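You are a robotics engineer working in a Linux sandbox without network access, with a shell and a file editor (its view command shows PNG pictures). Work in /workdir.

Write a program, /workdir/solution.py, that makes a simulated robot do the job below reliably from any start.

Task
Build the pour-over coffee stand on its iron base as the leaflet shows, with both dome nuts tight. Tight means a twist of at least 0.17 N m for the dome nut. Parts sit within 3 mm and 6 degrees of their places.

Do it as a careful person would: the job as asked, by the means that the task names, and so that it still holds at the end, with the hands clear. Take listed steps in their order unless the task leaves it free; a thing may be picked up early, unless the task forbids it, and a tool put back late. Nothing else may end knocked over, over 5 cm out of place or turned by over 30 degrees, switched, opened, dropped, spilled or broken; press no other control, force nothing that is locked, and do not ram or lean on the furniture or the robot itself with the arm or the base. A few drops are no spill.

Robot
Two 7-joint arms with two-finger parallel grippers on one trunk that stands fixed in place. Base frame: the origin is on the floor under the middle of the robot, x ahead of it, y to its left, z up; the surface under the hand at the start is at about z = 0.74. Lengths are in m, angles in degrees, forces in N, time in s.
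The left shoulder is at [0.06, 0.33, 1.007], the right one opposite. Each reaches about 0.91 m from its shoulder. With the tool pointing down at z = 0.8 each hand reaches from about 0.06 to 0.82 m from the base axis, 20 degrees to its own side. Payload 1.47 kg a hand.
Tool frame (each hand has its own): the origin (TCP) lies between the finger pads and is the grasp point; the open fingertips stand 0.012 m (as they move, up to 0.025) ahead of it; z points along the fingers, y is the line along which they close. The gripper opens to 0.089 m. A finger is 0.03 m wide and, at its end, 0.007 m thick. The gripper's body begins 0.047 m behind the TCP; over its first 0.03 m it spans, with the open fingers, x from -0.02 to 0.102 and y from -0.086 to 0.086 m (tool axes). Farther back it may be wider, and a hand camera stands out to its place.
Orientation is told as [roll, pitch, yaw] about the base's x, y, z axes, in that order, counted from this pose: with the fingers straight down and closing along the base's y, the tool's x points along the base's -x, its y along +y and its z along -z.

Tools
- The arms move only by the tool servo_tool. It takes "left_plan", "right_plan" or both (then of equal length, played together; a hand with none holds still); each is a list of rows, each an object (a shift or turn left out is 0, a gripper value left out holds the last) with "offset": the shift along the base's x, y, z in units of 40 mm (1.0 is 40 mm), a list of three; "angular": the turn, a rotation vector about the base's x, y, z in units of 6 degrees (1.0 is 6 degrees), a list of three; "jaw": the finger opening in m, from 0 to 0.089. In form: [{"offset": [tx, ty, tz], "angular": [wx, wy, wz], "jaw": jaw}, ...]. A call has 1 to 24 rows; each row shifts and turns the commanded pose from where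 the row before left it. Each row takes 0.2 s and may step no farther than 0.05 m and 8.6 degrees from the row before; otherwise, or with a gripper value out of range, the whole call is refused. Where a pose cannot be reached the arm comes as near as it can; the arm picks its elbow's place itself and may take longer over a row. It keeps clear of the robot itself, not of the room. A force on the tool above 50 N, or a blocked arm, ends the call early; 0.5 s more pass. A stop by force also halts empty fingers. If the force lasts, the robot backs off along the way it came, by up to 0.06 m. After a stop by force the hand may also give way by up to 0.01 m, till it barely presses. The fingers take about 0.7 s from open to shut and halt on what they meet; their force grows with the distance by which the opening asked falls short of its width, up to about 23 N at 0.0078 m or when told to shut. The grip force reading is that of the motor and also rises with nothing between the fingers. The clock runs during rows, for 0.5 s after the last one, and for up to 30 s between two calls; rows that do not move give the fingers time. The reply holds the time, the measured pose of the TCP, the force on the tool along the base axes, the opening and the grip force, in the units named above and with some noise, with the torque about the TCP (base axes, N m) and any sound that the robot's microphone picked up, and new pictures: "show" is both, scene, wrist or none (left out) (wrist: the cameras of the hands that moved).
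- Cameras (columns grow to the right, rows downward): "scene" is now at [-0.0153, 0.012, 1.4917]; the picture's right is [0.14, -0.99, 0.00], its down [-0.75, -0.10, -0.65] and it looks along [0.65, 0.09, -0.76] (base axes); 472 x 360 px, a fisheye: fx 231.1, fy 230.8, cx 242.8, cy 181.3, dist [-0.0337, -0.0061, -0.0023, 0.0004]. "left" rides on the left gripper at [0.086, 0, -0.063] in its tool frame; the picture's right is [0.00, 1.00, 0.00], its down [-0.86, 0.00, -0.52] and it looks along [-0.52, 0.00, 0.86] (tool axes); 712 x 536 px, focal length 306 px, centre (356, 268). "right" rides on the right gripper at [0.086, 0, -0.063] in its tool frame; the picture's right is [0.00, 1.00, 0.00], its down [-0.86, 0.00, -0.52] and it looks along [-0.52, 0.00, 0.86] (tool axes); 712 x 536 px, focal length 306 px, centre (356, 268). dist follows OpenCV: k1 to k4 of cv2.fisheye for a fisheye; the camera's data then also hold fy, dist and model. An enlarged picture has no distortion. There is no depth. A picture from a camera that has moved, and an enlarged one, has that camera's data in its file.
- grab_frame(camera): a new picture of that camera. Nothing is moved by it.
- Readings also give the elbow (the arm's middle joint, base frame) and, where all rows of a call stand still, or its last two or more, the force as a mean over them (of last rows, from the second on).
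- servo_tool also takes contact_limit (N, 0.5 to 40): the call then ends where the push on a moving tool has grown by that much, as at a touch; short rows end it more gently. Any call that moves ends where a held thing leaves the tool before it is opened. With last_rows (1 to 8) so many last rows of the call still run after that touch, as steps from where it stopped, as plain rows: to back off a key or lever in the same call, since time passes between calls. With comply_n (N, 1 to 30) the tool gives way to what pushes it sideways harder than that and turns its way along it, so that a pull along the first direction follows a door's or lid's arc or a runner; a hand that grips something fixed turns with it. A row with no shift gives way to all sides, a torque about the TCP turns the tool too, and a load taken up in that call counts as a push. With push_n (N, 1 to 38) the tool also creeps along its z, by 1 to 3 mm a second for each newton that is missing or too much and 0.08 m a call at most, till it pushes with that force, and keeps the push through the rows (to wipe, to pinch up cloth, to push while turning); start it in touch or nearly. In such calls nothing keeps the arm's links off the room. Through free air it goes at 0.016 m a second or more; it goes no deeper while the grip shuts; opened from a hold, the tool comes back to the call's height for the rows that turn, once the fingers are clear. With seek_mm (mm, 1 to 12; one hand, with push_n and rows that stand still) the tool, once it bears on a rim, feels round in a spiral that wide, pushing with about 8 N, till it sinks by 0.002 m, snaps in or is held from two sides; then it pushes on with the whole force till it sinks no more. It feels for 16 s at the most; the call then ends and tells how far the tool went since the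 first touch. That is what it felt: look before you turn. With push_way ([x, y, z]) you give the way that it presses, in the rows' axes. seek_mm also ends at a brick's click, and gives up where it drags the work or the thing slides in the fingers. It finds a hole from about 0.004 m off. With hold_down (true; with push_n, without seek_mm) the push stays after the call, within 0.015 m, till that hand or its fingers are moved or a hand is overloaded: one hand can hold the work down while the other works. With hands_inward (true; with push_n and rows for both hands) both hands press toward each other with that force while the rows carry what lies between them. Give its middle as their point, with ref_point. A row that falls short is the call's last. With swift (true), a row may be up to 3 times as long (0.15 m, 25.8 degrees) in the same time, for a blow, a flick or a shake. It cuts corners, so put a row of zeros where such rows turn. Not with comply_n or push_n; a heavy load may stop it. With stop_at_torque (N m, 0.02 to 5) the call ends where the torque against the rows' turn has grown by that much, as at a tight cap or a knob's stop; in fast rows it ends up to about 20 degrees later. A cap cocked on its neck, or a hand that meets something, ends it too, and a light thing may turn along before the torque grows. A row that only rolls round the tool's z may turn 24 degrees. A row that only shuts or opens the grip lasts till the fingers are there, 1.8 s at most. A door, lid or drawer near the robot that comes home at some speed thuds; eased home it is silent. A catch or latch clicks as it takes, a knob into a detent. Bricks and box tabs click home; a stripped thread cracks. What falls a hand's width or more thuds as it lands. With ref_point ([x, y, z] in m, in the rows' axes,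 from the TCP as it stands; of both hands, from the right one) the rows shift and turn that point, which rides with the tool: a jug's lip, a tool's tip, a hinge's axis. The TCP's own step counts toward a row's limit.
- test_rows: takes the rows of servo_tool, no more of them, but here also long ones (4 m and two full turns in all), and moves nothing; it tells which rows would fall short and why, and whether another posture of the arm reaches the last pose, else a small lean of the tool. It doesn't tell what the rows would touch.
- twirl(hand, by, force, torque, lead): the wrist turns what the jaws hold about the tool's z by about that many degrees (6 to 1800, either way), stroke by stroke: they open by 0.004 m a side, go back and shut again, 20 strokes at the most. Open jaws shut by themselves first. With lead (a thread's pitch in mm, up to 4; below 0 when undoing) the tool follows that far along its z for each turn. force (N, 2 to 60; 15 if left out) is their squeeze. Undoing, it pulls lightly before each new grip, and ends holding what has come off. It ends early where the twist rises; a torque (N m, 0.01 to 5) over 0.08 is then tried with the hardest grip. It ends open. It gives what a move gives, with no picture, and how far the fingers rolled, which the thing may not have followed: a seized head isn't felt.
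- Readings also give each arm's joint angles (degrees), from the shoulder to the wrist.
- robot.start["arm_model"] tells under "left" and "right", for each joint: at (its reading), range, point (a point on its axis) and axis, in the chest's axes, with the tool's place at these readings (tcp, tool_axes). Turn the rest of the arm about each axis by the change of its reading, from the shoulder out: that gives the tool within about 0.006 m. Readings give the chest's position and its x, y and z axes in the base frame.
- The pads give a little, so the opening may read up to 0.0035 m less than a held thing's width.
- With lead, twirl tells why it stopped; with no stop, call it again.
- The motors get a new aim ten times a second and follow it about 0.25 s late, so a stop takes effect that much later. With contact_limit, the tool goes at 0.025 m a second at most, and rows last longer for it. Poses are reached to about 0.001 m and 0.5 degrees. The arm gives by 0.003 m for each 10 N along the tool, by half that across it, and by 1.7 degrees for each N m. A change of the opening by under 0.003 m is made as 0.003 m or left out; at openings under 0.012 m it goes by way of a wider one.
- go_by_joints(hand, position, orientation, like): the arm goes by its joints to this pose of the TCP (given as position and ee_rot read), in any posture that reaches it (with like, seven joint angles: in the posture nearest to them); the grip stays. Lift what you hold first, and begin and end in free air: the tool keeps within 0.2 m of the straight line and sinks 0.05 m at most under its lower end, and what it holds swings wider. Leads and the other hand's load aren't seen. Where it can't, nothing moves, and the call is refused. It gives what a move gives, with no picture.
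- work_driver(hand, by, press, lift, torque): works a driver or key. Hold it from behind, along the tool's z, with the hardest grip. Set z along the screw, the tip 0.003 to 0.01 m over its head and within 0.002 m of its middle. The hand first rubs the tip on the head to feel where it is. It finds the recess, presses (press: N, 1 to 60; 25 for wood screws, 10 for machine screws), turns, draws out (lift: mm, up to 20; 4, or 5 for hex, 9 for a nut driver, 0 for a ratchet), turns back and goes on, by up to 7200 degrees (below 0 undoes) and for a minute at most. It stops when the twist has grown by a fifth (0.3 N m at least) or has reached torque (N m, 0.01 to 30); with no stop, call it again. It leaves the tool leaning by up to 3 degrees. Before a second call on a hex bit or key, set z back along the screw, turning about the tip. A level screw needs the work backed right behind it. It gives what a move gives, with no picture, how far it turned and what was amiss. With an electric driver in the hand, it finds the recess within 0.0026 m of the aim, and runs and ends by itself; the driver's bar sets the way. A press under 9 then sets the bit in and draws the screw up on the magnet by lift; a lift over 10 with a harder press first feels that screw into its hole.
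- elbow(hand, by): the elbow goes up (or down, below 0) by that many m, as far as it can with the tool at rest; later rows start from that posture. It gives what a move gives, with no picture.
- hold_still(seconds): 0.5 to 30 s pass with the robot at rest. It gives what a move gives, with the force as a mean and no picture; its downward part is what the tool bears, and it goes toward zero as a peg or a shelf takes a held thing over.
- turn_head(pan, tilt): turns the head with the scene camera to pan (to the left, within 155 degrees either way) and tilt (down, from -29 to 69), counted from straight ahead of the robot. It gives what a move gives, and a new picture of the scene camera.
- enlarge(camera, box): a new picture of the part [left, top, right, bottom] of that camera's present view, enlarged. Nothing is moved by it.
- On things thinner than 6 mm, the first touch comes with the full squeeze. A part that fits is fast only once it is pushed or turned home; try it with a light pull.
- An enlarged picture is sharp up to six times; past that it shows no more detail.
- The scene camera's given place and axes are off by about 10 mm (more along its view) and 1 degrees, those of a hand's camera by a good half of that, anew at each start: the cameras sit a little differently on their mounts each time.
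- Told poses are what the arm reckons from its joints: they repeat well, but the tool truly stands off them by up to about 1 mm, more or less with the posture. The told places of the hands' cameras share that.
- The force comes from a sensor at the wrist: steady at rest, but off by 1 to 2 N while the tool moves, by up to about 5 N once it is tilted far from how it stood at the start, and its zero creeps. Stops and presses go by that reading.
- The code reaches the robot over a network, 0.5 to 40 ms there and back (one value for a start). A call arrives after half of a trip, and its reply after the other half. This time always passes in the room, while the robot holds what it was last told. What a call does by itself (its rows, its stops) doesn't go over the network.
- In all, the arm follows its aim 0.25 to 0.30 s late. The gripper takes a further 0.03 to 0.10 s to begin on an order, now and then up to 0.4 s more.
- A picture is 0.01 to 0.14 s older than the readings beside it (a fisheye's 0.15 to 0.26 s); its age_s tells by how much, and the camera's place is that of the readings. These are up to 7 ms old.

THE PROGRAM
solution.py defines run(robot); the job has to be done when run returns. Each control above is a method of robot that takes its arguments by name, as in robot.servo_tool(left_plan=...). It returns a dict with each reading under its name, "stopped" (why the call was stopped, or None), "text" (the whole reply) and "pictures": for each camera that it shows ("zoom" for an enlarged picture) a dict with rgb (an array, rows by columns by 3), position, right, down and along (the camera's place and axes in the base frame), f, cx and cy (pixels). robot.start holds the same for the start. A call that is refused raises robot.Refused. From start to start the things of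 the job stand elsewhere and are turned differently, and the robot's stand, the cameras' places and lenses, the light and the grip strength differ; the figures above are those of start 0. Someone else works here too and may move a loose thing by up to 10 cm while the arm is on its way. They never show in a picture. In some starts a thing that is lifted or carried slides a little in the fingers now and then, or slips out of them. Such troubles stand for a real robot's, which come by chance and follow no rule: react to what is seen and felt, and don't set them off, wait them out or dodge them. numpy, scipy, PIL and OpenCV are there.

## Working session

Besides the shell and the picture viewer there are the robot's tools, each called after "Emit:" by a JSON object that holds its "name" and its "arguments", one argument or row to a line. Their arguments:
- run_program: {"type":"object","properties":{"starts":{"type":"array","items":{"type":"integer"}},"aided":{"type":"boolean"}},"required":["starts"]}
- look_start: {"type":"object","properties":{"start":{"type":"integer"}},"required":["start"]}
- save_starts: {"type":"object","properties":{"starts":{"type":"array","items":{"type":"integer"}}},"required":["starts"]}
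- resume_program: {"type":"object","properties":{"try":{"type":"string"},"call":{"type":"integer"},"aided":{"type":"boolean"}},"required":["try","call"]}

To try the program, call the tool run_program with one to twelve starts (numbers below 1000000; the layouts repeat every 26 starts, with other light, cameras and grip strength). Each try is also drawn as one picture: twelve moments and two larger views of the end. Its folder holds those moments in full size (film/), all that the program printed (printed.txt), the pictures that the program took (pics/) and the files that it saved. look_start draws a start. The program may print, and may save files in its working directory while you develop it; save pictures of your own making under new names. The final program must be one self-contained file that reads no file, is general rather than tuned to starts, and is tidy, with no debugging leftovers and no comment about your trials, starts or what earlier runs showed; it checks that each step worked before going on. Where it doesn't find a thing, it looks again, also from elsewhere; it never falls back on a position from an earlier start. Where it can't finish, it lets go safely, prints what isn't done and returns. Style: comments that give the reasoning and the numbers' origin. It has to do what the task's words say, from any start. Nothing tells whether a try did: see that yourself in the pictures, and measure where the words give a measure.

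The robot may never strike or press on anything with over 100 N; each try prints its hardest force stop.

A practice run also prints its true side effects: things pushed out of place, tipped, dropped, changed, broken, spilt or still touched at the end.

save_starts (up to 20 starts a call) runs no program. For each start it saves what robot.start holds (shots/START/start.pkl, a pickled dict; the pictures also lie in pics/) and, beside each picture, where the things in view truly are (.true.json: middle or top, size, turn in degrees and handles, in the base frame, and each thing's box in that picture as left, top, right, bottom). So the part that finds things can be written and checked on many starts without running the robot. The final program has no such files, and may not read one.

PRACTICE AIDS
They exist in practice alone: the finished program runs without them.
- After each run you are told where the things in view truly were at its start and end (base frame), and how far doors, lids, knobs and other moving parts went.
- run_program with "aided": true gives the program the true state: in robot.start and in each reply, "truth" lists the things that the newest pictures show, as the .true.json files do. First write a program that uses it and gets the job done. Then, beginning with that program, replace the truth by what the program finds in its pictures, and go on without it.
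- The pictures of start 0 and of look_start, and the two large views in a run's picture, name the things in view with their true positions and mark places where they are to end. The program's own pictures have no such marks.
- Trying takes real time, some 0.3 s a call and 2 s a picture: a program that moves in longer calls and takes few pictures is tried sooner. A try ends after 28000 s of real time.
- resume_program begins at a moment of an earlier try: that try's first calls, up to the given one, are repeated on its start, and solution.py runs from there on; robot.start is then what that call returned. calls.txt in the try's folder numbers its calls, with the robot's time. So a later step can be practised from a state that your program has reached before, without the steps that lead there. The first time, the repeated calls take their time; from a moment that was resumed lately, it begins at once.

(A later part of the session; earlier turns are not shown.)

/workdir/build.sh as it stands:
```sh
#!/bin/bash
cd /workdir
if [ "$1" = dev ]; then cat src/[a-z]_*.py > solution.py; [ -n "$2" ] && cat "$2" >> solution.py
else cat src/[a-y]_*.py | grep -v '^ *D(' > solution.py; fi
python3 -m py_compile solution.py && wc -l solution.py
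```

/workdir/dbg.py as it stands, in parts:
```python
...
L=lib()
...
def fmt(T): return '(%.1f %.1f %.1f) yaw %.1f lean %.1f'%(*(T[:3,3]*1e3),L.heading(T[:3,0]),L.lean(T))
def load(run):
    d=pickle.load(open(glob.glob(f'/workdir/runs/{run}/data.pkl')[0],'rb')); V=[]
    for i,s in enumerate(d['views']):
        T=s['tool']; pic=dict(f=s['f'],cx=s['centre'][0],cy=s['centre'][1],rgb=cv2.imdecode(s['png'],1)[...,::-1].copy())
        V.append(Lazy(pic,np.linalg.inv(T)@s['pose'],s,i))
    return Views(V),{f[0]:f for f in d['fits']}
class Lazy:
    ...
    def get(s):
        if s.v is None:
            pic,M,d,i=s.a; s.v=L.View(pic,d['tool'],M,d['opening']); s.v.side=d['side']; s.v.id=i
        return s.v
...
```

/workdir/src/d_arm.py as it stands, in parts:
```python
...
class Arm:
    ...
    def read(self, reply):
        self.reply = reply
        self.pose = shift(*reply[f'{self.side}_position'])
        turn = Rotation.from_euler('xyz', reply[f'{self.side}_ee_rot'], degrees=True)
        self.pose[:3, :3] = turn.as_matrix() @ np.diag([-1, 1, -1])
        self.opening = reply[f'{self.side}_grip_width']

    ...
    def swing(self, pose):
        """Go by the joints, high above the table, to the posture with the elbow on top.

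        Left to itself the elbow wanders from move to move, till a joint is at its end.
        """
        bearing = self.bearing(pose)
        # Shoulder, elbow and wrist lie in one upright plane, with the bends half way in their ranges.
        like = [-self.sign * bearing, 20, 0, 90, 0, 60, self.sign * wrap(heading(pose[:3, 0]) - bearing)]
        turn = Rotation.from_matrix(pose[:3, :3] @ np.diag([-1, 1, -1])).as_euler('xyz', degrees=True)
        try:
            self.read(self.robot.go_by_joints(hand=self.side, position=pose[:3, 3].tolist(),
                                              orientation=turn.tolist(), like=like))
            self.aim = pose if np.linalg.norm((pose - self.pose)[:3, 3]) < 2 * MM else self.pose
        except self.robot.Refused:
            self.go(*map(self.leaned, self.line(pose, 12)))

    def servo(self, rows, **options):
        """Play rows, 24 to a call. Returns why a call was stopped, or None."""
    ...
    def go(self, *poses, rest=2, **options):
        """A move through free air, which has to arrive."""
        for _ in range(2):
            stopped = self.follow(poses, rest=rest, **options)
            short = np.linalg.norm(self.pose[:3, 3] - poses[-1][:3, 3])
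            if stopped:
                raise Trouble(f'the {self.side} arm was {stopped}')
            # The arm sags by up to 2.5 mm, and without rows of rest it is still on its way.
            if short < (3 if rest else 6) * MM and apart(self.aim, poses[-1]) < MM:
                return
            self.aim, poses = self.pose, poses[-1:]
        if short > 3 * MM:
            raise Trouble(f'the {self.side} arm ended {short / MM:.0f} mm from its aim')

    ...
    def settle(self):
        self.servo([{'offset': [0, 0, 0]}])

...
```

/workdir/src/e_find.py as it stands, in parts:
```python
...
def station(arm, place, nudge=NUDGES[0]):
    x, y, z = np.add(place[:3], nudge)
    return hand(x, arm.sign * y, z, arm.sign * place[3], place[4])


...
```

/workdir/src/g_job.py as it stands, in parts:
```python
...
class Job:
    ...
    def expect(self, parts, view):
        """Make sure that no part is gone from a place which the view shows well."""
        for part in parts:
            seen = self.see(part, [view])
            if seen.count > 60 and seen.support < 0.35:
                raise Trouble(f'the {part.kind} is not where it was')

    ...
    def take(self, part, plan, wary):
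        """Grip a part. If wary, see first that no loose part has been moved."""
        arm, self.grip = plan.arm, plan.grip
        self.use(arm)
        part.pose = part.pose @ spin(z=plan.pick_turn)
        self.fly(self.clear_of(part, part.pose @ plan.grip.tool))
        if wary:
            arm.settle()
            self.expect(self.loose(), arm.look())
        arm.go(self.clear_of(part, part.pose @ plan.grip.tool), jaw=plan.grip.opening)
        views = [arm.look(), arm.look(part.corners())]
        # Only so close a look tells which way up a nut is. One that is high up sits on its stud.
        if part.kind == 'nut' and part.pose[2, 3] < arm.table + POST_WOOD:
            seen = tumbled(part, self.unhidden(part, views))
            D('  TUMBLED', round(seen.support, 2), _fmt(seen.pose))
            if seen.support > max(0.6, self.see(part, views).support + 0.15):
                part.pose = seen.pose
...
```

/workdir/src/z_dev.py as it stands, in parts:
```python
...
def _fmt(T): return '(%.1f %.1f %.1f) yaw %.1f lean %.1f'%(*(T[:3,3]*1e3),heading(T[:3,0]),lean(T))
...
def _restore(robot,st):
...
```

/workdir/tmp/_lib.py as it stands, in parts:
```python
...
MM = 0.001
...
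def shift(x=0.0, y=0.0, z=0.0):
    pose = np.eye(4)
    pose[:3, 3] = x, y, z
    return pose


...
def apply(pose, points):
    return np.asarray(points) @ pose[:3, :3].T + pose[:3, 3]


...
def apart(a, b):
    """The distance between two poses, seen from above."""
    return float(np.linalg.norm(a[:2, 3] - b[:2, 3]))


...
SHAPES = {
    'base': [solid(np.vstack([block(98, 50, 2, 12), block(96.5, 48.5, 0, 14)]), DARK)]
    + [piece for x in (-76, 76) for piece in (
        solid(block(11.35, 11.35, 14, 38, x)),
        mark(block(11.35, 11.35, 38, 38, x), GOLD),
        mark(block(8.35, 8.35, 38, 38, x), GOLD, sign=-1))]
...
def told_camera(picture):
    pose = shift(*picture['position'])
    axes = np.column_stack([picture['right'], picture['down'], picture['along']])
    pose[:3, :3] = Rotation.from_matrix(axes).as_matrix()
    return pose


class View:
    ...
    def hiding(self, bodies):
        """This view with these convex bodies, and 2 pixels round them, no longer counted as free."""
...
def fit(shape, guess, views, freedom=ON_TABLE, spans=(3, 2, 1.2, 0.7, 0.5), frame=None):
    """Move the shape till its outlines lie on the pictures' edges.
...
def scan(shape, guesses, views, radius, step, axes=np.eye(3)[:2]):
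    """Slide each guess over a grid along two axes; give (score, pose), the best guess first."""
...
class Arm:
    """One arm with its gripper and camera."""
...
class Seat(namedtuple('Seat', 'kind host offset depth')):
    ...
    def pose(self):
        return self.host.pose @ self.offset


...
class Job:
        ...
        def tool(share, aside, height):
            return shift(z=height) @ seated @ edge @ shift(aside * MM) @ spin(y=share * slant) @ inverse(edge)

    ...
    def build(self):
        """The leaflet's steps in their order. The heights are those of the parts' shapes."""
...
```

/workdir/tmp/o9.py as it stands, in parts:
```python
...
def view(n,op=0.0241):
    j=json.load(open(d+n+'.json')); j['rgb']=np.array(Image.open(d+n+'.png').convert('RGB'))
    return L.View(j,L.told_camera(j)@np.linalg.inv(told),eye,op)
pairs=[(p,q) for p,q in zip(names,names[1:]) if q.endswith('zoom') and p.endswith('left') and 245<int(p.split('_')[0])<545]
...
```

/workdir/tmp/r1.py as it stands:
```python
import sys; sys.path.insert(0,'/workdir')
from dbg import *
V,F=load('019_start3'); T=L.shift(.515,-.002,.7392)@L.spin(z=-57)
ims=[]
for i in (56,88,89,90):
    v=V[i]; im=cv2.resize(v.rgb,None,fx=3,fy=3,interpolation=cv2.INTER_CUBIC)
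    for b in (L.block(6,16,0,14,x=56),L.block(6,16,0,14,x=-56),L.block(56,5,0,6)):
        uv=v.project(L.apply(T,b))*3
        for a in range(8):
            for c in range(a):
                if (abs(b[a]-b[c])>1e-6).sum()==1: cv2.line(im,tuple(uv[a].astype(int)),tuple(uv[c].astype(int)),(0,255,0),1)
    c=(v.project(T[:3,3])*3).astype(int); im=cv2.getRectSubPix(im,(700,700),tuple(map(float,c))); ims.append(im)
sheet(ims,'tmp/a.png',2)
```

```bash
cd /workdir && python3 - <<'E'
import pickle,numpy as np
st=pickle.load(open('runs/054_start183109/data.pkl','rb'))['states'][-1]
T=np.eye(4); T[:3,3]=0.6531,-0.1115,0.8731
st['things'][8]=('nut',T.tolist()); st['stand'].append(8); st['call']=208
open('tmp/r1.py','w').write(f'_ST={st!r}\n'+'''
class _End(BaseException): pass
def _screw(self,seat):
    D('ENGAGED',_fmt(self.arm.pose@self.in_hand),'seat',_fmt(seat.pose())); raise _End()
Job.screw=_screw
_fh=Job.free_hand
def _free(self):
    if self.held is not None and self.held.kind=='nut': raise _End()
    _fh(self)
Job.free_hand=_free
_feel=Arm.feel
_job=[None]
def _fl(self,*a,**k):
    r=_feel(self,*a,**k); j=_job[0]
    if j.held is not None:
        D('   aim',_fmt(self.aim),'pose',_fmt(self.pose),'nut',_fmt(self.pose@j.in_hand))
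        self.robot.grab_frame(camera=self.side)
        D('   TRUE',[(t['name'],t['centre'],t.get('tilt')) for t in _spy[0].truth if t['name'] in('dome nut','walnut post','brass bridge')])
    return r
Arm.feel=_fl
def dev(robot):
    job=_restore(robot,_ST); _job[0]=job
    for a in job.arms: a.aim=a.pose
    try: job.build()
    except _End: pass
''')
E
./build.sh dev tmp/r1.py
```

```text
1740 solution.py
```

Emit:
{"name": "resume_program", "arguments": {
  "try": "053_start183109",
  "call": 208,
  "aided": true
}}

```text
start 183109: the program ran to its end; ended at 478 s after 22 calls; force stops 0; side effects: po nut0 is still touched; picture: runs/055_start183109/film.png
truly, at the start (base frame, m): iron stand base middle [0.659, -0.037, 0.759], turned -95.0 degrees; walnut post middle [0.778, 0.051, 0.814], turned -94.0 degrees; walnut post middle [0.774, -0.009, 0.814], turned -94.0 degrees; glass beaker middle [0.63, 0.198, 0.786], turned 29.0 degrees; brass bridge middle [0.521, -0.021, 0.758], turned -100.0 degrees; teal dripper middle [0.597, -0.234, 0.773], turned -171.0 degrees; mesh filter middle [0.756, -0.209, 0.772], turned -84.0 degrees; dome nut middle [0.497, 0.24, 0.75], turned -30.0 degrees; dome nut middle [0.39, 0.062, 0.75], turned -130.0 degrees; crank grip middle [0.565, -0.338, 0.758], turned -90.0 degrees; crank nut middle [0.645, -0.328, 0.749], turned -90.0 degrees; mill crank middle [0.565, -0.441, 0.751], turned -90.0 degrees; crank spacer middle [0.645, -0.385, 0.744], turned -90.0 degrees; grind setting ring middle [0.645, -0.45, 0.75], turned -90.0 degrees; spoked bearing ring middle [0.725, -0.348, 0.75], turned -90.0 degrees; bridge rest middle [0.521, -0.021, 0.747], turned -100.0 degrees
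truly, at the end (base frame, m): iron stand base middle [0.658, -0.037, 0.759], turned -95.0 degrees; walnut post middle [0.664, 0.039, 0.82], turned -94.0 degrees; walnut post middle [0.652, -0.112, 0.82], turned -96.0 degrees; glass beaker middle [0.659, -0.036, 0.8], turned -25.0 degrees; brass bridge middle [0.658, -0.037, 0.87], turned -94.0 degrees; teal dripper middle [0.597, -0.234, 0.773], turned -171.0 degrees; mesh filter middle [0.756, -0.209, 0.772], turned -84.0 degrees; dome nut middle [0.664, 0.039, 0.89], turned 12.0 degrees; post holder middle [0.776, 0.019, 0.756], turned -94.0 degrees; bridge rest middle [0.521, -0.021, 0.747], turned -100.0 degrees; leaflet middle [0.922, -0.037, 0.873], turned -91.0 degrees; ring burr middle [0.56, -0.678, 0.75], turned -90.0 degrees; red tape gun middle [0.569, 0.404, 0.769], turned 10.0 degrees; crank grip middle [0.565, -0.338, 0.758], turned -90.0 degrees; spoked bearing ring middle [0.725, -0.348, 0.75], turned -90.0 degrees; mill crank middle [0.565, -0.441, 0.751], turned -90.0 degrees
truly, parts that move: brown carton back bottom flap turns from 90 (shut) to 0 (open) degrees: 0 at the start, 0 to 0 on the way, 0 at the end; brown carton right bottom flap turns from 90 (shut) to 0 (open) degrees: -0 at the start, -0 to -0 on the way, -0 at the end; brown carton front bottom flap turns from 90 (shut) to 0 (open) degrees: 0 at the start, 0 to 0 on the way, 0 at the end; brown carton back wall turns from 90 (shut) to 0 (open) degrees: 178 at the start, 178 to 178 on the way, 178 at the end; brown carton left bottom flap turns from 90 (shut) to 0 (open) degrees: 0 at the start, 0 to 0 on the way, 0 at the end; brown carton right wall turns from 90 (shut) to 0 (open) degrees: 2 at the start, 2 to 2 on the way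, 2 at the end; brown carton right top flap turns from 90 (shut) to 0 (open) degrees: -0 at the start, -0 to -0 on the way, -0 at the end; brown carton back top flap turns from 90 (shut) to 0 (open) degrees: 0 at the start, 0 to 0 on the way, 0 at the end
```

```bash
cd /workdir && cp final_v6.py solution.py; grep -v "tumbled" runs/055_start183109/log.txt | cut -c1-250 | tail -40
```

```text
  fit#2 expect/see dripper v[0] sup 0.00 n 0 moved [0. 0. 0.] (593.3 -237.6 739.3) yaw 0.6 lean 0.0
  SEE dripper kept 0.00 [0. 0. 0.] slid 0.00 [-4. -4.  0.] 0
  fit#3 expect/see filter v[0] sup 0.00 n 0 moved [0. 0. 0.] (756.9 -209.0 739.5) yaw -0.9 lean 0.0
  fit#4 expect/see filter v[0] sup 0.00 n 0 moved [0. 0. 0.] (752.9 -213.0 739.5) yaw -0.9 lean 0.0
  SEE filter kept 0.00 [0. 0. 0.] slid 0.00 [-4. -4.  0.] 0
  fit#5 expect/see nut v[0] sup 0.97 n 30 moved [ 0.1  0.3 -0.1] (498.0 241.5 739.9) yaw -60.2 lean 0.0
  fit#6 expect/see nut v[0] sup 1.00 n 30 moved [ 0.2  0.3 -0.1] (498.2 241.6 739.8) yaw -60.4 lean 0.0
  SEE nut kept 0.97 [ 0.1  0.3 -0.1] slid 1.00 [ 0.2  0.3 -0.1] 30
213 t458 L take<fetch  [497.8, 241.4, 800.7] F [-0.6, -0.7, 0.5] T [0.12, -0.09, -0.01] jaw 40.3/0 q [10, 11, 0, 133, 0, 35, -48]  
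  TUMBLED 0.87 (497.2 240.6 740.6) yaw -2.0 lean 0.0
  fit#24 take/see nut v[1, 2] sup 0.85 n 202 moved [-0.7 -0.7  0.7] (497.2 240.6 740.7) yaw -60.5 lean 0.0
  fit#25 take/see nut v[1, 2] sup 0.85 n 202 moved [0.3 0.3 0.7] (497.2 240.6 740.7) yaw -62.0 lean 0.0
  SEE nut kept 0.85 [-0.7 -0.7  0.7] slid 0.85 [-0.7 -0.7  0.7] 202
  fit#26 locate/see nut v[1, 2] sup 0.85 n 202 moved [-0.7 -0.7  0.7] (497.2 240.6 740.7) yaw -60.5 lean 0.0
  fit#27 locate/see nut v[1, 2] sup 0.85 n 202 moved [0.3 0.3 0.7] (497.2 240.6 740.7) yaw -62.0 lean 0.0
  SEE nut kept 0.85 [-0.7 -0.7  0.7] slid 0.85 [-0.7 -0.7  0.7] 202
216 t459 L take<fetch  [497.2, 240.4, 801.9] F [-0.2, -1.1, 0.6] T [0.17, -0.02, -0.01] jaw 40.3/0 q [10, 11, 0, 133, 0, 35, -48]  
217 t460 L feel<_fl {'contact_limit': 5} [497.5, 240.3, 792.8] F [-0.5, -1.0, 0.7] T [0.16, -0.07, -0.01] jaw 40.3/0 q [10, 12, 0, 133, 0, 33, -48]  
218 t462 L feel<_fl {'contact_limit': 5} [497.3, 240.4, 767.6] F [-0.5, -1.2, 0.5] T [0.19, -0.07, 0.0] jaw 40.3/0 q [10, 16, 0, 133, 0, 29, -48]  
  fit#28 take/see nut v[3] sup 1.00 n 41 moved [-0.3  0.2 -0.1] (496.9 240.8 740.6) yaw -60.5 lean 0.0
  fit#29 take/see nut v[3] sup 1.00 n 41 moved [-0.4  0.4 -0.4] (496.8 241.0 740.3) yaw -61.0 lean 0.0
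  SEE nut kept 1.00 [-0.3  0.2 -0.1] slid 1.00 [-0.4  0.4 -0.4] 41
220 t463 L set_jaw<take  [497.3, 240.4, 767.6] F [-0.7, -1.2, 0.7] T [0.18, -0.05, 0.0] jaw 24.4/28 q [10, 16, 0, 133, 0, 29, -48]  
221 t465 L travel<put  [497.0, 240.7, 799.9] F [-0.4, -0.9, -0.3] T [0.15, -0.06, -0.01] jaw 24.4/27 q [10, 11, 1, 133, 0, 34, -48]  
222 t467 L travel<put  [496.6, 240.6, 926.0] F [-0.5, -1.0, -0.8] T [0.16, -0.08, -0.01] jaw 24.4/28 q [10, -1, 1, 126, 0, 55, -49]  
223 t470 L travel<put  [643.0, 48.2, 926.5] F [-0.5, -0.9, -0.7] T [0.14, -0.06, -0.01] jaw 24.4/28 q [24, 38, 2, 69, -1, 72, 6]  
224 t472 L travel<put  [642.7, 48.5, 926.1] F [-0.6, -1.1, 0.0] T [0.18, -0.09, -0.01] jaw 24.4/28 q [24, 38, 2, 70, -1, 72, 6]  
  fit#30 put/measure_grip nut v[4, 5] sup 0.93 n 81 moved [0.  0.1 0.2] (642.5 48.6 899.3) yaw -19.8 lean 0.7
  GRIP [-0.3 -0.1 -0.2] [0.  0.6 0. ]
  fit#31 locate/see bridge v[4, 5] sup 0.97 n 357 moved [-0.9 -0.4  0.3] (658.8 -36.0 865.1) yaw 85.6 lean 0.0
  fit#32 locate/see bridge v[4, 5] sup 0.98 n 356 moved [0.2 0.6 0.5] (658.9 -35.9 865.3) yaw 85.6 lean 0.0
  SEE bridge kept 0.97 [-0.9 -0.4  0.3] slid 0.98 [-0.8 -0.4  0.5] 356
227 t473 L put<bring  [664.7, 39.7, 926.5] F [-0.5, -0.9, 0.2] T [0.14, -0.08, -0.01] jaw 24.4/28 q [24, 45, 2, 57, -1, 77, 6]  
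228 t477 L feel<_fl {'contact_limit': 5} [665.6, 39.5, 907.5] F [-0.2, -1.3, 1.1] T [0.2, -0.07, -0.01] jaw 24.4/28 q [24, 45, 2, 60, -1, 74, 6] STOP stopped in row 17 (left hand): TOUCH 
   aim (665.2 39.6 907.5) yaw -19.4 lean 179.4 pose (665.6 39.5 907.5) yaw -19.5 lean 179.7 nut (665.2 39.6 880.7) yaw -19.4 lean 0.3
   TRUE [('walnut post', [0.664, 0.039, 0.82], 0), ('walnut post', [0.652, -0.112, 0.82], 0), ('brass bridge', [0.658, -0.037, 0.87], 0), ('dome nut', [0.664, 0.039, 0.89], 0), ('dome nut', [0.652, -0.112, 0.884], 0)]
  left True True 7.63 [ 0.41 -0.08]
230 t478 L settle<put  [665.8, 39.4, 907.5] F [0.1, -1.1, 0.6] T [0.13, -0.06, -0.03] jaw 24.4/28 q [24, 46, 2, 59, -1, 75, 6]  
ENGAGED (665.3 39.6 880.7) yaw -19.4 lean 0.1 seat (664.7 39.8 873.1) yaw 85.6 lean 0.0
real 26 cpu 2 MB 135
```

```bash
cd /workdir && cat src/c_vision.py
```

```text
# ---------------------------------------------------------------- seeing

def told_camera(picture):
    pose = shift(*picture['position'])
    axes = np.column_stack([picture['right'], picture['down'], picture['along']])
    pose[:3, :3] = Rotation.from_matrix(axes).as_matrix()
    return pose


class View:
    """A picture with its camera; eye is the camera's pose in the tool frame."""

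    def __init__(self, picture, tool, eye, opening):
        self.f, self.centre = picture['f'], np.array([picture['cx'], picture['cy']])
        self.rgb, self.tool, self.opening = picture['rgb'], tool, opening
        self.size = np.array(self.rgb.shape[1::-1])
        # The offset keeps the grain of near-black pixels from counting as large relative steps.
        self.colour = cv2.GaussianBlur(self.rgb.astype(np.float32) + 12, (0, 0), 0.7)
        self.mount(eye)

    def mount(self, eye):
        """Place the camera, and mark as free the pixels that the hand itself does not fill."""
        self.pose = self.tool @ eye
        self.free = np.ones(self.rgb.shape[:2], np.uint8)
        self.free[max(0, int(self.centre[1] + 0.66 * self.f)):] = 0  # the camera's own housing
        self.free = self.hiding([apply(self.tool, b) for b in finger_blocks(self.opening)]).free

    def local(self, points):
        return (points - self.pose[:3, 3]) @ self.pose[:3, :3]

    def project(self, points):
        p = self.local(points)
        return self.centre + self.f * p[..., :2] / np.maximum(p[..., 2:], 0.005)

    def scale(self, points):
        """Pixels per metre at these points."""
        return self.f / np.maximum(self.local(points)[..., 2], 0.005)

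    def hull(self, corners):
        """The corners on a convex piece's outline, in order, and their pixels."""
        uv = self.project(corners).astype(np.float32)
        order = cv2.convexHull(uv, returnPoints=False).ravel()
        return corners[order], uv[order]

    def hiding(self, bodies):
        """This view with these convex bodies, and 2 pixels round them, no longer counted as free."""
        view, hidden = copy.copy(self), np.zeros_like(self.free)
        for corners in bodies:
            if self.local(corners)[:, 2].max() > 0.02:
                cv2.fillConvexPoly(hidden, np.int32(self.hull(corners)[1]), 1)
        view.free = self.free & (1 - cv2.dilate(hidden, np.ones((5, 5), np.uint8)))
        return view


def watching(views, points):
    """The five views that show most of these points, the nearest first."""
    shown = {view: is_free(view.free, view.project(points[None])).mean() for view in views}
    ranked = sorted(views, key=lambda view: np.linalg.norm(view.pose[:2, 3] - points.mean(0)[:2]) - 0.3 * shown[view])
    return [view for view in ranked if shown[view] > 0.3][:5]


def sample(image, uv, border=cv2.BORDER_REPLICATE):
    """The image at a 2-D grid of pixel positions; a pixel's middle lies at +0.5."""
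    return cv2.remap(image, np.float32(uv - 0.5), None, cv2.INTER_LINEAR, borderMode=border)


def is_free(mask, uv):
    return sample(mask, uv, cv2.BORDER_CONSTANT) > 0


def outside(polygon, points):
    """How far 2-D points lie beyond the sides of a convex polygon; below 0 inside it."""
    out = (np.roll(polygon, -1, 0) - polygon)[:, ::-1] * [1, -1]
    out = out / (np.linalg.norm(out, axis=1, keepdims=True) + 1e-9)
    return (points @ out.T - (polygon * out).sum(1)).max(1)


Outline = namedtuple('Outline', 'points normals cues')


def outline(shape, pose, view, mask, spacing):
    """Points on the shape's visible outlines, with outward normals in the picture and cues."""
    hulls = [view.hull(apply(pose, piece.corners)) for piece in shape]
    found = []
    for piece, (corners, uv) in zip(shape, hulls):
        if piece.cues is None or len(uv) < 3 or view.local(corners)[:, 2].min() < 0.02:
            continue
        sides, edges = np.roll(corners, -1, 0) - corners, np.roll(uv, -1, 0) - uv
        lengths = np.linalg.norm(edges, axis=1) + 1e-9
        ends = np.cumsum(lengths)
        at = np.arange(0.5, ends[-1] / spacing) * spacing
        k = np.searchsorted(ends, at)
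        points = corners[k] + sides[k] * (1 - (ends[k] - at) / lengths[k])[:, None]
        normals = edges[k, ::-1] * [1, -1] / lengths[k, None]
        if not len(points):
            continue
        pixels = view.project(points)
        keep = is_free(mask, pixels[None])[0]
        for other, (_, rim) in zip(shape, hulls):
            if piece.solid and other.solid and other is not piece:
                keep &= outside(rim, pixels) > 1
        if piece.window is not None:
            keep &= outside(view.hull(apply(pose, piece.window))[1], pixels) < 0
        found.append((points[keep], normals[keep], np.tile(piece.cues, (keep.sum(), 1, 1))))
    found = found or [(np.zeros((0, 3)), np.zeros((0, 2)), np.zeros((0, 2, 3)))]
    return Outline(*map(np.vstack, zip(*found)))


EDGE = 0.08  # the least cue step that counts as an edge: above the grain and the wood's pattern


def clearest(changes, cues):
    """For each point's row of colour changes: the step in the better of the point's two cues."""
    return np.maximum(*(changes @ np.float32(cues[:, k, :, None]) for k in (0, 1)))[..., 0]


def nearest_edges(view, line, span):
    """For each outline point: how many pixels out along its normal the best edge lies."""
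    steps = np.arange(-14, 15) / 12
    uv = view.project(line.points)[:, None] + line.normals[:, None] * (span[:, None] * steps)[..., None]
    colour = sample(view.colour, uv)
    change = (colour[:, :-4] - colour[:, 4:]) / colour.mean(1, keepdims=True)
    strength = clearest(change, line.cues)
    # The step is taken over a third of the span; a short span sees only part of a soft edge.
    strength *= np.maximum(1, 6 / span)[:, None]
    peak = np.zeros(strength.shape, bool)
    peak[:, 1:-1] = (strength[:, 1:-1] >= strength[:, :-2]) & (strength[:, 1:-1] > strength[:, 2:])
    merit = np.sqrt(np.maximum(strength, 0)) * peak * (1 - 0.5 * steps[2:-2] ** 2)
    k, n = np.clip(merit.argmax(1), 1, 23), np.arange(len(span))
    before, best, after = strength[n, k - 1], strength[n, k], strength[n, k + 1]
    fraction = 0.5 * (after - before) / np.maximum(2 * best - before - after, 1e-6)
    return (k - 12 + np.clip(fraction, -1, 1)) / 12 * span, peak[n, k] & (best > EDGE)


Fit = namedtuple('Fit', 'pose support count')

# How far (mm) along and by how much (degrees) about x, y and z a fit may leave its first guess.
ON_TABLE = (20, 20, 1, 0.01, 0.01, 10)
UPRIGHT = (20, 20, 20, 0.01, 0.01, 10)
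LOOSE = (20, 20, 20, 15, 15, 15)
NEAR = (20, 20, 2, 0.01, 0.01, 10)     # a thing that was seen before, and rests as it did then
KNOWN = (2, 2, 2, 0.01, 0.01, 3)       # and has not been moved: only the arms' own errors tell
IN_HAND = (10, 0.7, 10, 0.4, 10, 0.4)  # between flat pads, it slides along the tool's x and z and turns about y
IN_SEAT = (1, 1, 10, 3, 3, 3)


def fit(shape, guess, views, freedom=ON_TABLE, spans=(3, 2, 1.2, 0.7, 0.5), frame=None):
    """Move the shape till its outlines lie on the pictures' edges.

    Each round looks for edges within a span (mm) of the outlines and solves for the pose by
    reweighted least squares. The freedom counts in the frame, or else in the base's axes.
    support is the share of the visible points that end on an edge. Wood grain, shadows and
    neighbours lend a wrong pose about a third; a right one has a half at least, mostly over 0.7.
    """
    prior = np.diag(1 / (np.array(freedom) * np.repeat([MM, math.radians(1)], 3)) ** 2)
    frame = shift(*guess[:3, 3]) if frame is None else frame
    pose, riding, support, count = frame, inverse(frame) @ guess, 0.0, 0
    for span in spans:
        rows = []
        for view in views:
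            spacing = np.clip(2 * MM * view.scale(guess[:3, 3]), 2.5, 6)
            line = outline(shape, pose @ riding, view, view.free, spacing)
            if not len(line.points):
                continue
            scale = view.scale(line.points)
            reach = np.maximum(span * MM * scale, 2.0)
            offset, seen = nearest_edges(view, line, reach)
            # The normal's direction in space: moving a point along it moves its pixel outward.
            p = view.local(line.points)
            way = np.c_[line.normals, -(line.normals * p[:, :2]).sum(1) / p[:, 2]] * scale[:, None]
            way = way @ view.pose[:3, :3].T @ pose[:3, :3]
            lever = np.cross(apply(inverse(pose), line.points), way)
            # An edge is found to 0.7 pixels, and the shapes are true to 0.2 mm.
            rows.append((np.c_[way, lever], offset, seen, reach, np.hypot(0.7, 0.2 * MM * scale)))
        if not rows:
            return Fit(guess, 0.0, 0)
        slope, offset, seen, reach, noise = map(np.concatenate, zip(*rows))
        gone = inverse(frame) @ pose
        gone = np.r_[gone[:3, 3], Rotation.from_matrix(gone[:3, :3]).as_rotvec()]
        step = np.zeros(6)
        for width in (0.8, 0.5, 0.3, 0.2, 0.2):
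            miss = (offset - slope @ step) / np.maximum(width * reach, noise)
            # Neighbouring points share their errors, so ten of them count as one.
            weight = seen / (1 + miss ** 2) ** 2 / noise ** 2 / 10
            step = np.linalg.solve(slope.T * weight @ slope + prior,
                                   slope.T * weight @ offset - prior @ gone)
        pose = pose @ shift(*step[:3]) @ spin(*np.degrees(step[3:]))
        support, count = np.mean(seen & (abs(offset - slope @ step) < 1.5 * noise)), len(seen)
    return Fit(pose @ riding, float(support), count)


def scan(shape, guesses, views, radius, step, axes=np.eye(3)[:2]):
    """Slide each guess over a grid along two axes; give (score, pose), the best guess first."""
    line = np.arange(-radius, radius + step / 2, step)
    grid = np.array(list(itertools.product(line, line))) @ axes
    totals = np.zeros((len(guesses), 2, len(grid)))
    for view in views:
        gap = max(1.0, step * view.scale(guesses[0][:3, 3]))
        if gap > 40:  # the guess lies next to the lens or behind it
            continue
        image = np.log(cv2.GaussianBlur(view.colour, (0, 0), 0.4 * gap))
        everywhere = np.ones_like(view.free)
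        for total, guess in zip(totals, guesses):
            points, normals, cues = outline(shape, guess, view, everywhere, 3 * gap)
            if len(points):
                uv = view.project(points[:, None] + grid)
                out = gap * normals[:, None]
                edge = clearest(sample(image, uv - out) - sample(image, uv + out), cues)
                free = is_free(view.free, uv)
                total += (np.clip(edge / (5 * EDGE), -1, 1) * free).sum(0), 0.8 * free.sum(0) + 0.2 * len(uv)
    scores = totals[:, 0] / (totals[:, 1] + 12)  # a handful of points proves little
    best = [(s.max(), shift(*grid[s.argmax()]) @ guess) for s, guess in zip(scores, guesses)]
    return sorted(best, key=lambda pair: -pair[0])


CELL = 3 * MM  # about three pixels of a survey picture


def level_map(views, heights, area):
    """The area (x0, x1, y0, y1) from above: x, y and the log colour against the table's.

    The views are laid onto level planes at the given heights. They agree only about things that
    really are at those heights, so their median drops what merely lines up in one picture.
    """
    x, y = np.meshgrid(np.arange(area[0], area[1], CELL), np.arange(area[2], area[3], CELL), indexing='ij')
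    layers = []
    for view, z in itertools.product(views, heights):
        uv = view.project(np.dstack([x, y, np.full(x.shape, z)]))
        layer, free = np.log(sample(view.colour, uv)), is_free(view.free, uv)
        if free.any():
            layers.append(np.ma.array(layer - np.median(layer[free], axis=0), mask=np.dstack([~free] * 3)))
    colour = np.ma.median(np.ma.stack(layers), axis=0).filled(0) if layers else np.zeros(x.shape + (3,))
    return x, y, colour


def blobs(views, cue, heights, size, area):
    """Places in the area where a patch of this size stands out in the cue, the clearest first."""
    x, y, colour = level_map(views, heights, area)
    contrast = (ndimage.gaussian_filter(colour @ cue, 0.25 * size / CELL, mode='constant')
                - ndimage.gaussian_filter(colour @ cue, 0.8 * size / CELL, mode='constant'))
    peaks = np.flatnonzero(contrast == ndimage.maximum_filter(contrast, int(size / CELL) | 1))
    peaks = peaks[np.argsort(-contrast.flat[peaks])]
    return list(zip(x.flat[peaks], y.flat[peaks]))


def calibrate(views):
    """The camera's true place on its mount, from views of the same things from several sides.

    Two rays to one feature meet only if the mount is right. Returns the correction, or None if
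    too few features agree.
    """
    sift, features = cv2.SIFT_create(2000, contrastThreshold=0.015), []
    for view in views:
        keys, words = sift.detectAndCompute(cv2.cvtColor(view.rgb, cv2.COLOR_RGB2GRAY), view.free)
        if len(keys) > 10:
            # OpenCV's SIFT reports positions a quarter pixel short of this picture convention.
            uv = (np.array([key.pt for key in keys]) + 0.25 - view.centre) / view.f
            rays = np.c_[uv, np.ones(len(uv))]
            features.append((view.pose, rays / np.linalg.norm(rays, axis=1, keepdims=True),
                             np.sqrt(words / words.sum(1, keepdims=True))))
    pairs = [(told_a, rays_a[best.queryIdx], told_b, rays_b[best.trainIdx])
             for (told_a, rays_a, words_a), (told_b, rays_b, words_b) in itertools.combinations(features, 2)
             for best, second in cv2.BFMatcher().knnMatch(words_a, words_b, k=2)
             if best.distance < 0.75 * second.distance]
    if len(pairs) < 100:
        return None
    told_a, rays_a, told_b, rays_b = map(np.array, zip(*pairs))

    def mount(x):
        return shift(*x[:3] * MM) @ spin(*x[3:])

    def meet(x):
        """By how many pixels the rays of each pair miss, and how far away they pass."""
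        a, b = told_a @ mount(x), told_b @ mount(x)
        u, v = np.einsum('nij,nj->ni', a[:, :3, :3], rays_a), np.einsum('nij,nj->ni', b[:, :3, :3], rays_b)
        base, across = b[:, :3, 3] - a[:, :3, 3], np.cross(u, v)
        sine = np.linalg.norm(across, axis=1) + 1e-9
        far = np.array([(np.cross(base, ray) * across).sum(1) / sine ** 2 for ray in (v, u)])
        return (base * across).sum(1) / sine / np.hypot(*far) * views[0].f, far

    # A mount that is off by 10 mm and a degree lets rays miss by 15 pixels; then the gate narrows.
    x = np.zeros(6)
    for gate, soft in ((15, 3), (4, 0.5), (1.5, 0.3)):
        miss, far = meet(x)
        keep = (abs(miss) < gate) & (far.min(0) > 0.1) & (far.max(0) < 0.8)
        if keep.sum() < 80:
            return None
        x = least_squares(lambda x: meet(x)[0][keep], x, loss='cauchy', f_scale=soft).x
    return mount(x)
```

```bash
cd /workdir && cat > tmp/o10.py <<'E'
import sys; sys.path.insert(0,'/workdir/tmp')
from o9 import *
p=pairs[1]; vs=[view(n) for n in p]; tool=vs[0].tool
s=L.fit(L.SHAPES['nut'],tool@nominal,vs,L.IN_HAND,frame=tool)
hv=[v.hiding([L.apply(s.pose,pc.corners) for pc in L.SHAPES['nut']]) for v in vs]
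b=L.fit(L.SHAPES['bridge'],bridge,hv,L.KNOWN)
for dx in (-5,-4,-3,-2,2,3,3.5,4,5):
    g=b.pose@L.shift(dx*1e-3)
    _,o=L.scan(L.SHAPES['bridge'],[g],hv,4e-3,1e-3)[0]
    k,sl=L.fit(L.SHAPES['bridge'],g,hv,L.KNOWN),L.fit(L.SHAPES['bridge'],o,hv,L.NEAR)
    print(dx,'kept %.2f'%k.support,np.round((k.pose-b.pose)[:3,3]*1e3,1),'slid %.2f'%sl.support,np.round((sl.pose-b.pose)[:3,3]*1e3,1))
for dy in (-4,-3,-2,2,3,4):
    g=tool@L.shift(y=dy*1e-3)@nominal
    k=L.fit(L.SHAPES['nut'],g,vs,L.IN_HAND,frame=tool)
    print('nut',dy,'%.2f'%k.support,np.round((np.linalg.inv(tool)@k.pose-nominal)[:3,3]*1e3,1))
for n in names:
    if 195<int(n.split('_')[0])<300 and 'zoom' not in n:
        j=json.load(open(d+n+'.json')); t=np.array(st['arms'][0 if 'left' in n else 1]['told_eye'])
        print(n,fmt(L.told_camera(j)@np.linalg.inv(t)))
E
python3 tmp/o10.py
```

```text
eye corr (3.1 2.1 -2.6) yaw -0.1 lean 0.2 [0.7394231358380782, 0.7394076257335637] 1
bridge (659.7 -35.5 864.8) yaw 85.2 lean 0.0
-5 kept 0.69 [-1.  -4.9 -1.6] slid 0.98 [-0.1 -0.  -0.2]
-4 kept 0.89 [-0.5 -1.1 -1.2] slid 0.97 [-0.2 -0.  -0.2]
-3 kept 0.98 [-0.1 -0.1 -0.1] slid 0.98 [-0.1 -0.  -0.2]
-2 kept 0.97 [-0. -0. -0.] slid 0.98 [-0.1 -0.  -0.2]
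2 kept 0.98 [-0.1 -0.  -0.2] slid 0.98 [-0.1 -0.1 -0.1]
3 kept 0.97 [-0.   0.  -0.1] slid 0.97 [-0. -0.  0.]
3.5 kept 0.97 [-0.1 -0.  -0.1] slid 0.98 [-0.  -0.  -0.1]
4 kept 0.98 [-0.   0.  -0.1] slid 0.98 [-0.   0.  -0.1]
5 kept 0.97 [-0.2  0.1 -0.3] slid 0.97 [-0.1 -0.  -0.2]
nut -4 0.39 [-2. -4.  3.]
nut -3 0.37 [ 0.4 -1.7 -0.4]
nut -2 0.83 [ 0.7 -0.6 -0.3]
nut 2 0.72 [ 2.4  0.9 -0.4]
nut 3 0.31 [ 4.4  2.4 -2.4]
nut 4 0.34 [ 1.2  3.9 -0.2]
201_right (570.0 -20.6 1020.1) yaw 170.0 lean 179.8
206_right (390.0 62.2 1019.4) yaw 45.2 lean 179.6
208_right (389.9 62.4 800.1) yaw 45.2 lean 179.8
213_right (389.1 62.9 768.2) yaw 45.2 lean 179.7
220_right (628.6 -121.1 926.9) yaw 25.3 lean 179.8
242_right (570.2 -20.5 1019.8) yaw 170.2 lean 179.8
247_left (498.3 241.4 1019.4) yaw -60.3 lean 179.8
249_left (498.0 244.0 800.6) yaw -59.8 lean 179.9
254_left (497.4 242.8 767.5) yaw -59.8 lean 179.9
261_left (641.0 52.5 926.7) yaw -19.7 lean 179.4
270_left (640.2 51.8 926.7) yaw -19.2 lean 179.2
280_left (640.2 51.2 926.6) yaw -19.1 lean 179.5
289_left (640.8 51.6 926.3) yaw -19.1 lean 179.1
299_left (640.3 51.5 926.5) yaw -19.1 lean 179.0
```

```bash
cd /workdir && cat > tmp/o11.py <<'E'
import sys; sys.path.insert(0,'/workdir/tmp')
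from o9 import *
import glob
for f in sorted(glob.glob('runs/055_start183109/pics/*_left.json')):
    j=json.load(open(f)); t=np.array(st['arms'][0]['told_eye'])
    print(f[-14:],fmt(L.told_camera(j)@np.linalg.inv(t)), j.get('age_s'))
E
python3 tmp/o11.py; grep -v "fit#" runs/055_start183109/log.txt | head -12 | cut -c1-220
```

```text
eye corr (3.1 2.1 -2.6) yaw -0.1 lean 0.2 [0.7394231358380782, 0.7394076257335637] 1
bridge (659.7 -35.5 864.8) yaw 85.2 lean 0.0
/248_left.json (497.7 241.4 1020.2) yaw -60.1 lean 179.7 0.024
/250_left.json (497.9 242.1 800.5) yaw -60.2 lean 179.8 0.02
/256_left.json (497.4 240.6 767.5) yaw -60.6 lean 179.9 0.039
/262_left.json (642.4 48.8 925.9) yaw -19.9 lean 179.9 0.015
/266_left.json (665.4 40.2 907.1) yaw -19.5 lean 179.9 0.036
STEP 6 nut call 208 real 299
PLAN nut left 9.9 grip 0 300 255 (497.9 241.3 739.9) yaw -0.2 lean 0.0 
209 t451 R swing<fly  [320.1, -620.2, 1050.5] F [0.1, 0.2, 0.4] T [-0.02, 0.01, 0.01] jaw 88.8/0 q [-45, -17, -2, 121, 0, 76, -2]  
210 t454 L swing<fly  [497.8, 242.2, 1020.1] F [-0.6, -0.9, 0.3] T [0.15, -0.1, -0.01] jaw 88.8/0 q [11, -6, 0, 114, 0, 71, -48]  
211 t455 L settle<take  [497.8, 241.2, 1020.5] F [-0.5, -0.8, 0.7] T [0.13, -0.06, -0.01] jaw 88.8/0 q [11, -6, 0, 114, 0, 71, -48]  
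  SEE dripper kept 0.00 [0. 0. 0.] slid 0.00 [-4. -4.  0.] 0
  SEE filter kept 0.00 [0. 0. 0.] slid 0.00 [-4. -4.  0.] 0
  SEE nut kept 0.97 [ 0.1  0.3 -0.1] slid 1.00 [ 0.2  0.3 -0.1] 30
213 t458 L take<fetch  [497.8, 241.4, 800.7] F [-0.6, -0.7, 0.5] T [0.12, -0.09, -0.01] jaw 40.3/0 q [10, 11, 0, 133, 0, 35, -48]  
  TUMBLED 0.87 (497.2 240.6 740.6) yaw -2.0 lean 0.0
  SEE nut kept 0.85 [-0.7 -0.7  0.7] slid 0.85 [-0.7 -0.7  0.7] 202
  SEE nut kept 0.85 [-0.7 -0.7  0.7] slid 0.85 [-0.7 -0.7  0.7] 202
```

```bash
cd /workdir && cat > solution.py <<'E'
def run(robot):
    print('swing', robot.start['left_position'], robot.start['left_ee_rot'], robot.start['left_joint angles'])
    print(robot.start['text'][:1500])
    for rows in ([{'offset':[0,0,0]}],[{'offset':[0,0,0]}]*3,[{'offset':[0,0,-219/40/8]}]*8+[{'offset':[0,0,0]}]*2,[{'offset':[0,0,0]}]*3):
        r=robot.servo_tool(left_plan=rows); print(r['left_position'], r['left_ee_rot'])
E
```

```text
(no output)
```

Emit:
{"name": "resume_program", "arguments": {
  "try": "053_start183109",
  "call": 210,
  "aided": true
}}

```text
start 183109: the program ran to its end; ended at 459 s after 4 calls; force stops 0; side effects: none; picture: runs/056_start183109/film.png
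truly, at the start (base frame, m): iron stand base middle [0.659, -0.037, 0.759], turned -95.0 degrees; walnut post middle [0.778, 0.051, 0.814], turned -94.0 degrees; walnut post middle [0.774, -0.009, 0.814], turned -94.0 degrees; glass beaker middle [0.63, 0.198, 0.786], turned 29.0 degrees; brass bridge middle [0.521, -0.021, 0.758], turned -100.0 degrees; teal dripper middle [0.597, -0.234, 0.773], turned -171.0 degrees; mesh filter middle [0.756, -0.209, 0.772], turned -84.0 degrees; dome nut middle [0.497, 0.24, 0.75], turned -30.0 degrees; dome nut middle [0.39, 0.062, 0.75], turned -130.0 degrees; crank grip middle [0.565, -0.338, 0.758], turned -90.0 degrees; crank nut middle [0.645, -0.328, 0.749], turned -90.0 degrees; mill crank middle [0.565, -0.441, 0.751], turned -90.0 degrees; crank spacer middle [0.645, -0.385, 0.744], turned -90.0 degrees; grind setting ring middle [0.645, -0.45, 0.75], turned -90.0 degrees; spoked bearing ring middle [0.725, -0.348, 0.75], turned -90.0 degrees; bridge rest middle [0.521, -0.021, 0.747], turned -100.0 degrees
truly, at the end (base frame, m): iron stand base middle [0.658, -0.037, 0.759], turned -95.0 degrees; walnut post middle [0.665, 0.039, 0.82], turned -95.0 degrees; walnut post middle [0.652, -0.112, 0.82], turned -96.0 degrees; glass beaker middle [0.659, -0.036, 0.8], turned -25.0 degrees; brass bridge middle [0.658, -0.037, 0.87], turned -95.0 degrees; teal dripper middle [0.597, -0.234, 0.773], turned -171.0 degrees; mesh filter middle [0.756, -0.209, 0.772], turned -84.0 degrees; dome nut middle [0.497, 0.24, 0.75], turned -30.0 degrees; red tape gun middle [0.569, 0.404, 0.769], turned 10.0 degrees; bridge rest middle [0.521, -0.021, 0.747], turned -100.0 degrees; post holder middle [0.776, 0.019, 0.756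], turned -94.0 degrees; brown carton back wall middle [0.525, 0.62, 0.751], turned to 178.0 degrees (shut 90.0, open 0.0); brown carton back bottom flap middle [0.436, 0.62, 0.751], turned to 0.0 degrees (shut 90.0, open 0.0); ring burr middle [0.56, -0.678, 0.75], turned -90.0 degrees; brown carton back top flap middle [0.614, 0.62, 0.751], turned to 0.0 degrees (shut 90.0, open 0.0); mill crank middle [0.565, -0.441, 0.751], turned -90.0 degrees
truly, parts that move: brown carton back bottom flap turns from 90 (shut) to 0 (open) degrees: 0 at the start, 0 to 0 on the way, 0 at the end; brown carton front bottom flap turns from 90 (shut) to 0 (open) degrees: 0 at the start, 0 to 0 on the way, 0 at the end; brown carton back wall turns from 90 (shut) to 0 (open) degrees: 178 at the start, 178 to 178 on the way, 178 at the end; brown carton left bottom flap turns from 90 (shut) to 0 (open) degrees: 0 at the start, 0 to 0 on the way, 0 at the end; brown carton left wall turns from 90 (shut) to 0 (open) degrees: 2 at the start, 2 to 2 on the way, 2 at the end; brown carton back top flap turns from 90 (shut) to 0 (open) degrees: 0 at the start, 0 to 0 on the way, 0 at the end
swing [0.4977, 0.2391, 1.0203] [-0.2, -0.1, 119.6] [10.5, -6.0, 1.2, 114.8, -0.1, 71.2, -48.6]
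time: 452.9
left_position: [0.4977, 0.2391, 1.0203]
left_ee_rot: [-0.2, -0.1, 119.6]
left_ft_force: [-1.3, -1.6, 0.3]
left_ft_torque: [0.21, -0.16, -0.02]
left_grip_width: 0.0888
left_grip_force: 0.0
left_joint angles: [10.5, -6.0, 1.2, 114.8, -0.1, 71.2, -48.6]
left_elbow: [0.0811, 0.3251, 1.304]
right_position: [0.3199, -0.6204, 1.0498]
right_ee_rot: [-0.1, -0.2, 135.2]
right_ft_force: [0.0, -0.2, 0.1]
right_ft_torque: [0.02, -0.01, 0.01]
right_grip_width: 0.0888
right_grip_force: 0.0
right_joint angles: [-45.2, -17.2, -2.6, 120.8, -0.7, 76.6, -2.8]
right_elbow: [0.033, -0.306, 1.302]
chest position: [0.0, -0.0001, 1.007]
chest axes: [[1.0, -0.0002, 0.0001], [0.0002, 1.0, 0.0001], [-0.0001, -0.0001, 1.0]]
head pan, tilt: [-16.1, 31.7]
[0.4982, 0.2412, 1.0198] [0.1, 0.1, 119.7]
[0.4982, 0.2412, 1.0199] [0.1, 0.1, 119.7]
[0.4979, 0.241, 0.8008] [0.1, 0.0, 119.7]
[0.4979, 0.241, 0.801] [0.1, 0.0, 119.7]
```

```bash
cd /workdir && cp final_v6.py solution.py; cat runs/056*/printed.txt | cut -c1-250
```

```text
swing [0.4977, 0.2391, 1.0203] [-0.2, -0.1, 119.6] [10.5, -6.0, 1.2, 114.8, -0.1, 71.2, -48.6]
time: 452.9
left_position: [0.4977, 0.2391, 1.0203]
left_ee_rot: [-0.2, -0.1, 119.6]
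left_ft_force: [-1.3, -1.6, 0.3]
left_ft_torque: [0.21, -0.16, -0.02]
left_grip_width: 0.0888
left_grip_force: 0.0
left_joint angles: [10.5, -6.0, 1.2, 114.8, -0.1, 71.2, -48.6]
left_elbow: [0.0811, 0.3251, 1.304]
right_position: [0.3199, -0.6204, 1.0498]
right_ee_rot: [-0.1, -0.2, 135.2]
right_ft_force: [0.0, -0.2, 0.1]
right_ft_torque: [0.02, -0.01, 0.01]
right_grip_width: 0.0888
right_grip_force: 0.0
right_joint angles: [-45.2, -17.2, -2.6, 120.8, -0.7, 76.6, -2.8]
right_elbow: [0.033, -0.306, 1.302]
chest position: [0.0, -0.0001, 1.007]
chest axes: [[1.0, -0.0002, 0.0001], [0.0002, 1.0, 0.0001], [-0.0001, -0.0001, 1.0]]
head pan, tilt: [-16.1, 31.7]
[0.4982, 0.2412, 1.0198] [0.1, 0.1, 119.7]
[0.4982, 0.2412, 1.0199] [0.1, 0.1, 119.7]
[0.4979, 0.241, 0.8008] [0.1, 0.0, 119.7]
[0.4979, 0.241, 0.801] [0.1, 0.0, 119.7]
```

```bash
cd /workdir && cp -r src src_bak_1600 && grep -n "settle()\|\.swing(\|\.fly(" src/[a-y]*.py && sed -n 1,213p src/e_find.py | grep -n "def survey" -A32
```

```text
src/e_find.py:200:        arm.swing(station(arm, place, nudge))
src/e_find.py:201:        arm.settle()
src/e_find.py:203:    arm.swing(station(arm, PARK))
src/g_job.py:47:        right.swing(station(right, PARK))
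src/g_job.py:92:                    self.fly(station(arm, place, nudge))
src/g_job.py:119:            self.fly(station(self.arm, PARK))
src/g_job.py:129:        arm.swing(arm.leaned(shift(z=max(0, HIGH - goal[2, 3])) @ goal, 15 * MM))
src/g_job.py:237:            self.fly(shift(*base.pose[:2, 3]) @ spin(z=yaw * arm.sign) @ hand(0.09, 0, HIGH))
src/g_job.py:262:        self.fly(self.clear_of(part, part.pose @ plan.grip.tool))
src/g_job.py:264:            arm.settle()
src/g_job.py:377:                arm.settle()
src/g_job.py:552:            self.fly(station(self.arm, PARK))
196:def survey(arm, nudge):
197-    """Look the table over, and calibrate the hand's camera from the pictures."""
198-    views = []
199-    for place in SURVEY:
200-        arm.swing(station(arm, place, nudge))
201-        arm.settle()
202-        views.append(arm.look())
203-    arm.swing(station(arm, PARK))
204-    correction = calibrate(views)
205-    if correction is None:
206-        raise Trouble(f'the {arm.side} camera shows too little to be calibrated')
207-    arm.eye = arm.eye @ correction
208-    for view in views:
209-        view.mount(arm.eye)
210-    refine_mount(arm, views)
211-    for view in views:
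212-        view.mount(arm.eye)
213-    return views
```

```bash
cd /workdir && python3 - <<'E'
import re
def sub(f,a,b):
    s=open(f).read(); assert s.count(a)==1,(f,a,s.count(a)); open(f,'w').write(s.replace(a,b))
sub('src/d_arm.py','''                                              orientation=turn.tolist(), like=like))
            self.aim = pose if np.linalg.norm((pose - self.pose)[:3, 3]) < 2 * MM else self.pose
''','''                                              orientation=turn.tolist(), like=like))
            # It arrives still swaying by millimetres; only at rest does it tell whether it got there.
            self.settle()
            D('  SWUNG', np.round((self.pose - pose)[:3, 3] * 1e3, 1))
            self.aim = pose if np.linalg.norm((pose - self.pose)[:3, 3]) < 2 * MM else self.pose
''')
sub('src/d_arm.py','''            # The arm sags by up to 2.5 mm, and without rows of rest it is still on its way.
            if short < (3 if rest else 6) * MM and apart(self.aim, poses[-1]) < MM:
                return
''','''            # The arm sags by up to 2.5 mm, and without rows of rest it is still on its way. At rest it
            # is good to 1 mm sideways; more means that the robot counts from another pose than aim.
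            astray = apart(self.aim, poses[-1]) > MM or (rest and apart(self.pose, poses[-1]) > 1.5 * MM)
            D('  GONE', rest, np.round((self.pose - poses[-1])[:3, 3] * 1e3, 1), 'ASTRAY' if astray else '')
            if short < (3 if rest else 6) * MM and not astray:
                return
''')
sub('src/e_find.py','''        arm.swing(station(arm, place, nudge))
        arm.settle()
''','''        arm.swing(station(arm, place, nudge))
''')
sub('src/g_job.py','''            arm.settle()
            self.expect(''','''            self.expect(''')
E
./build.sh dev
```

```text
1718 solution.py
```

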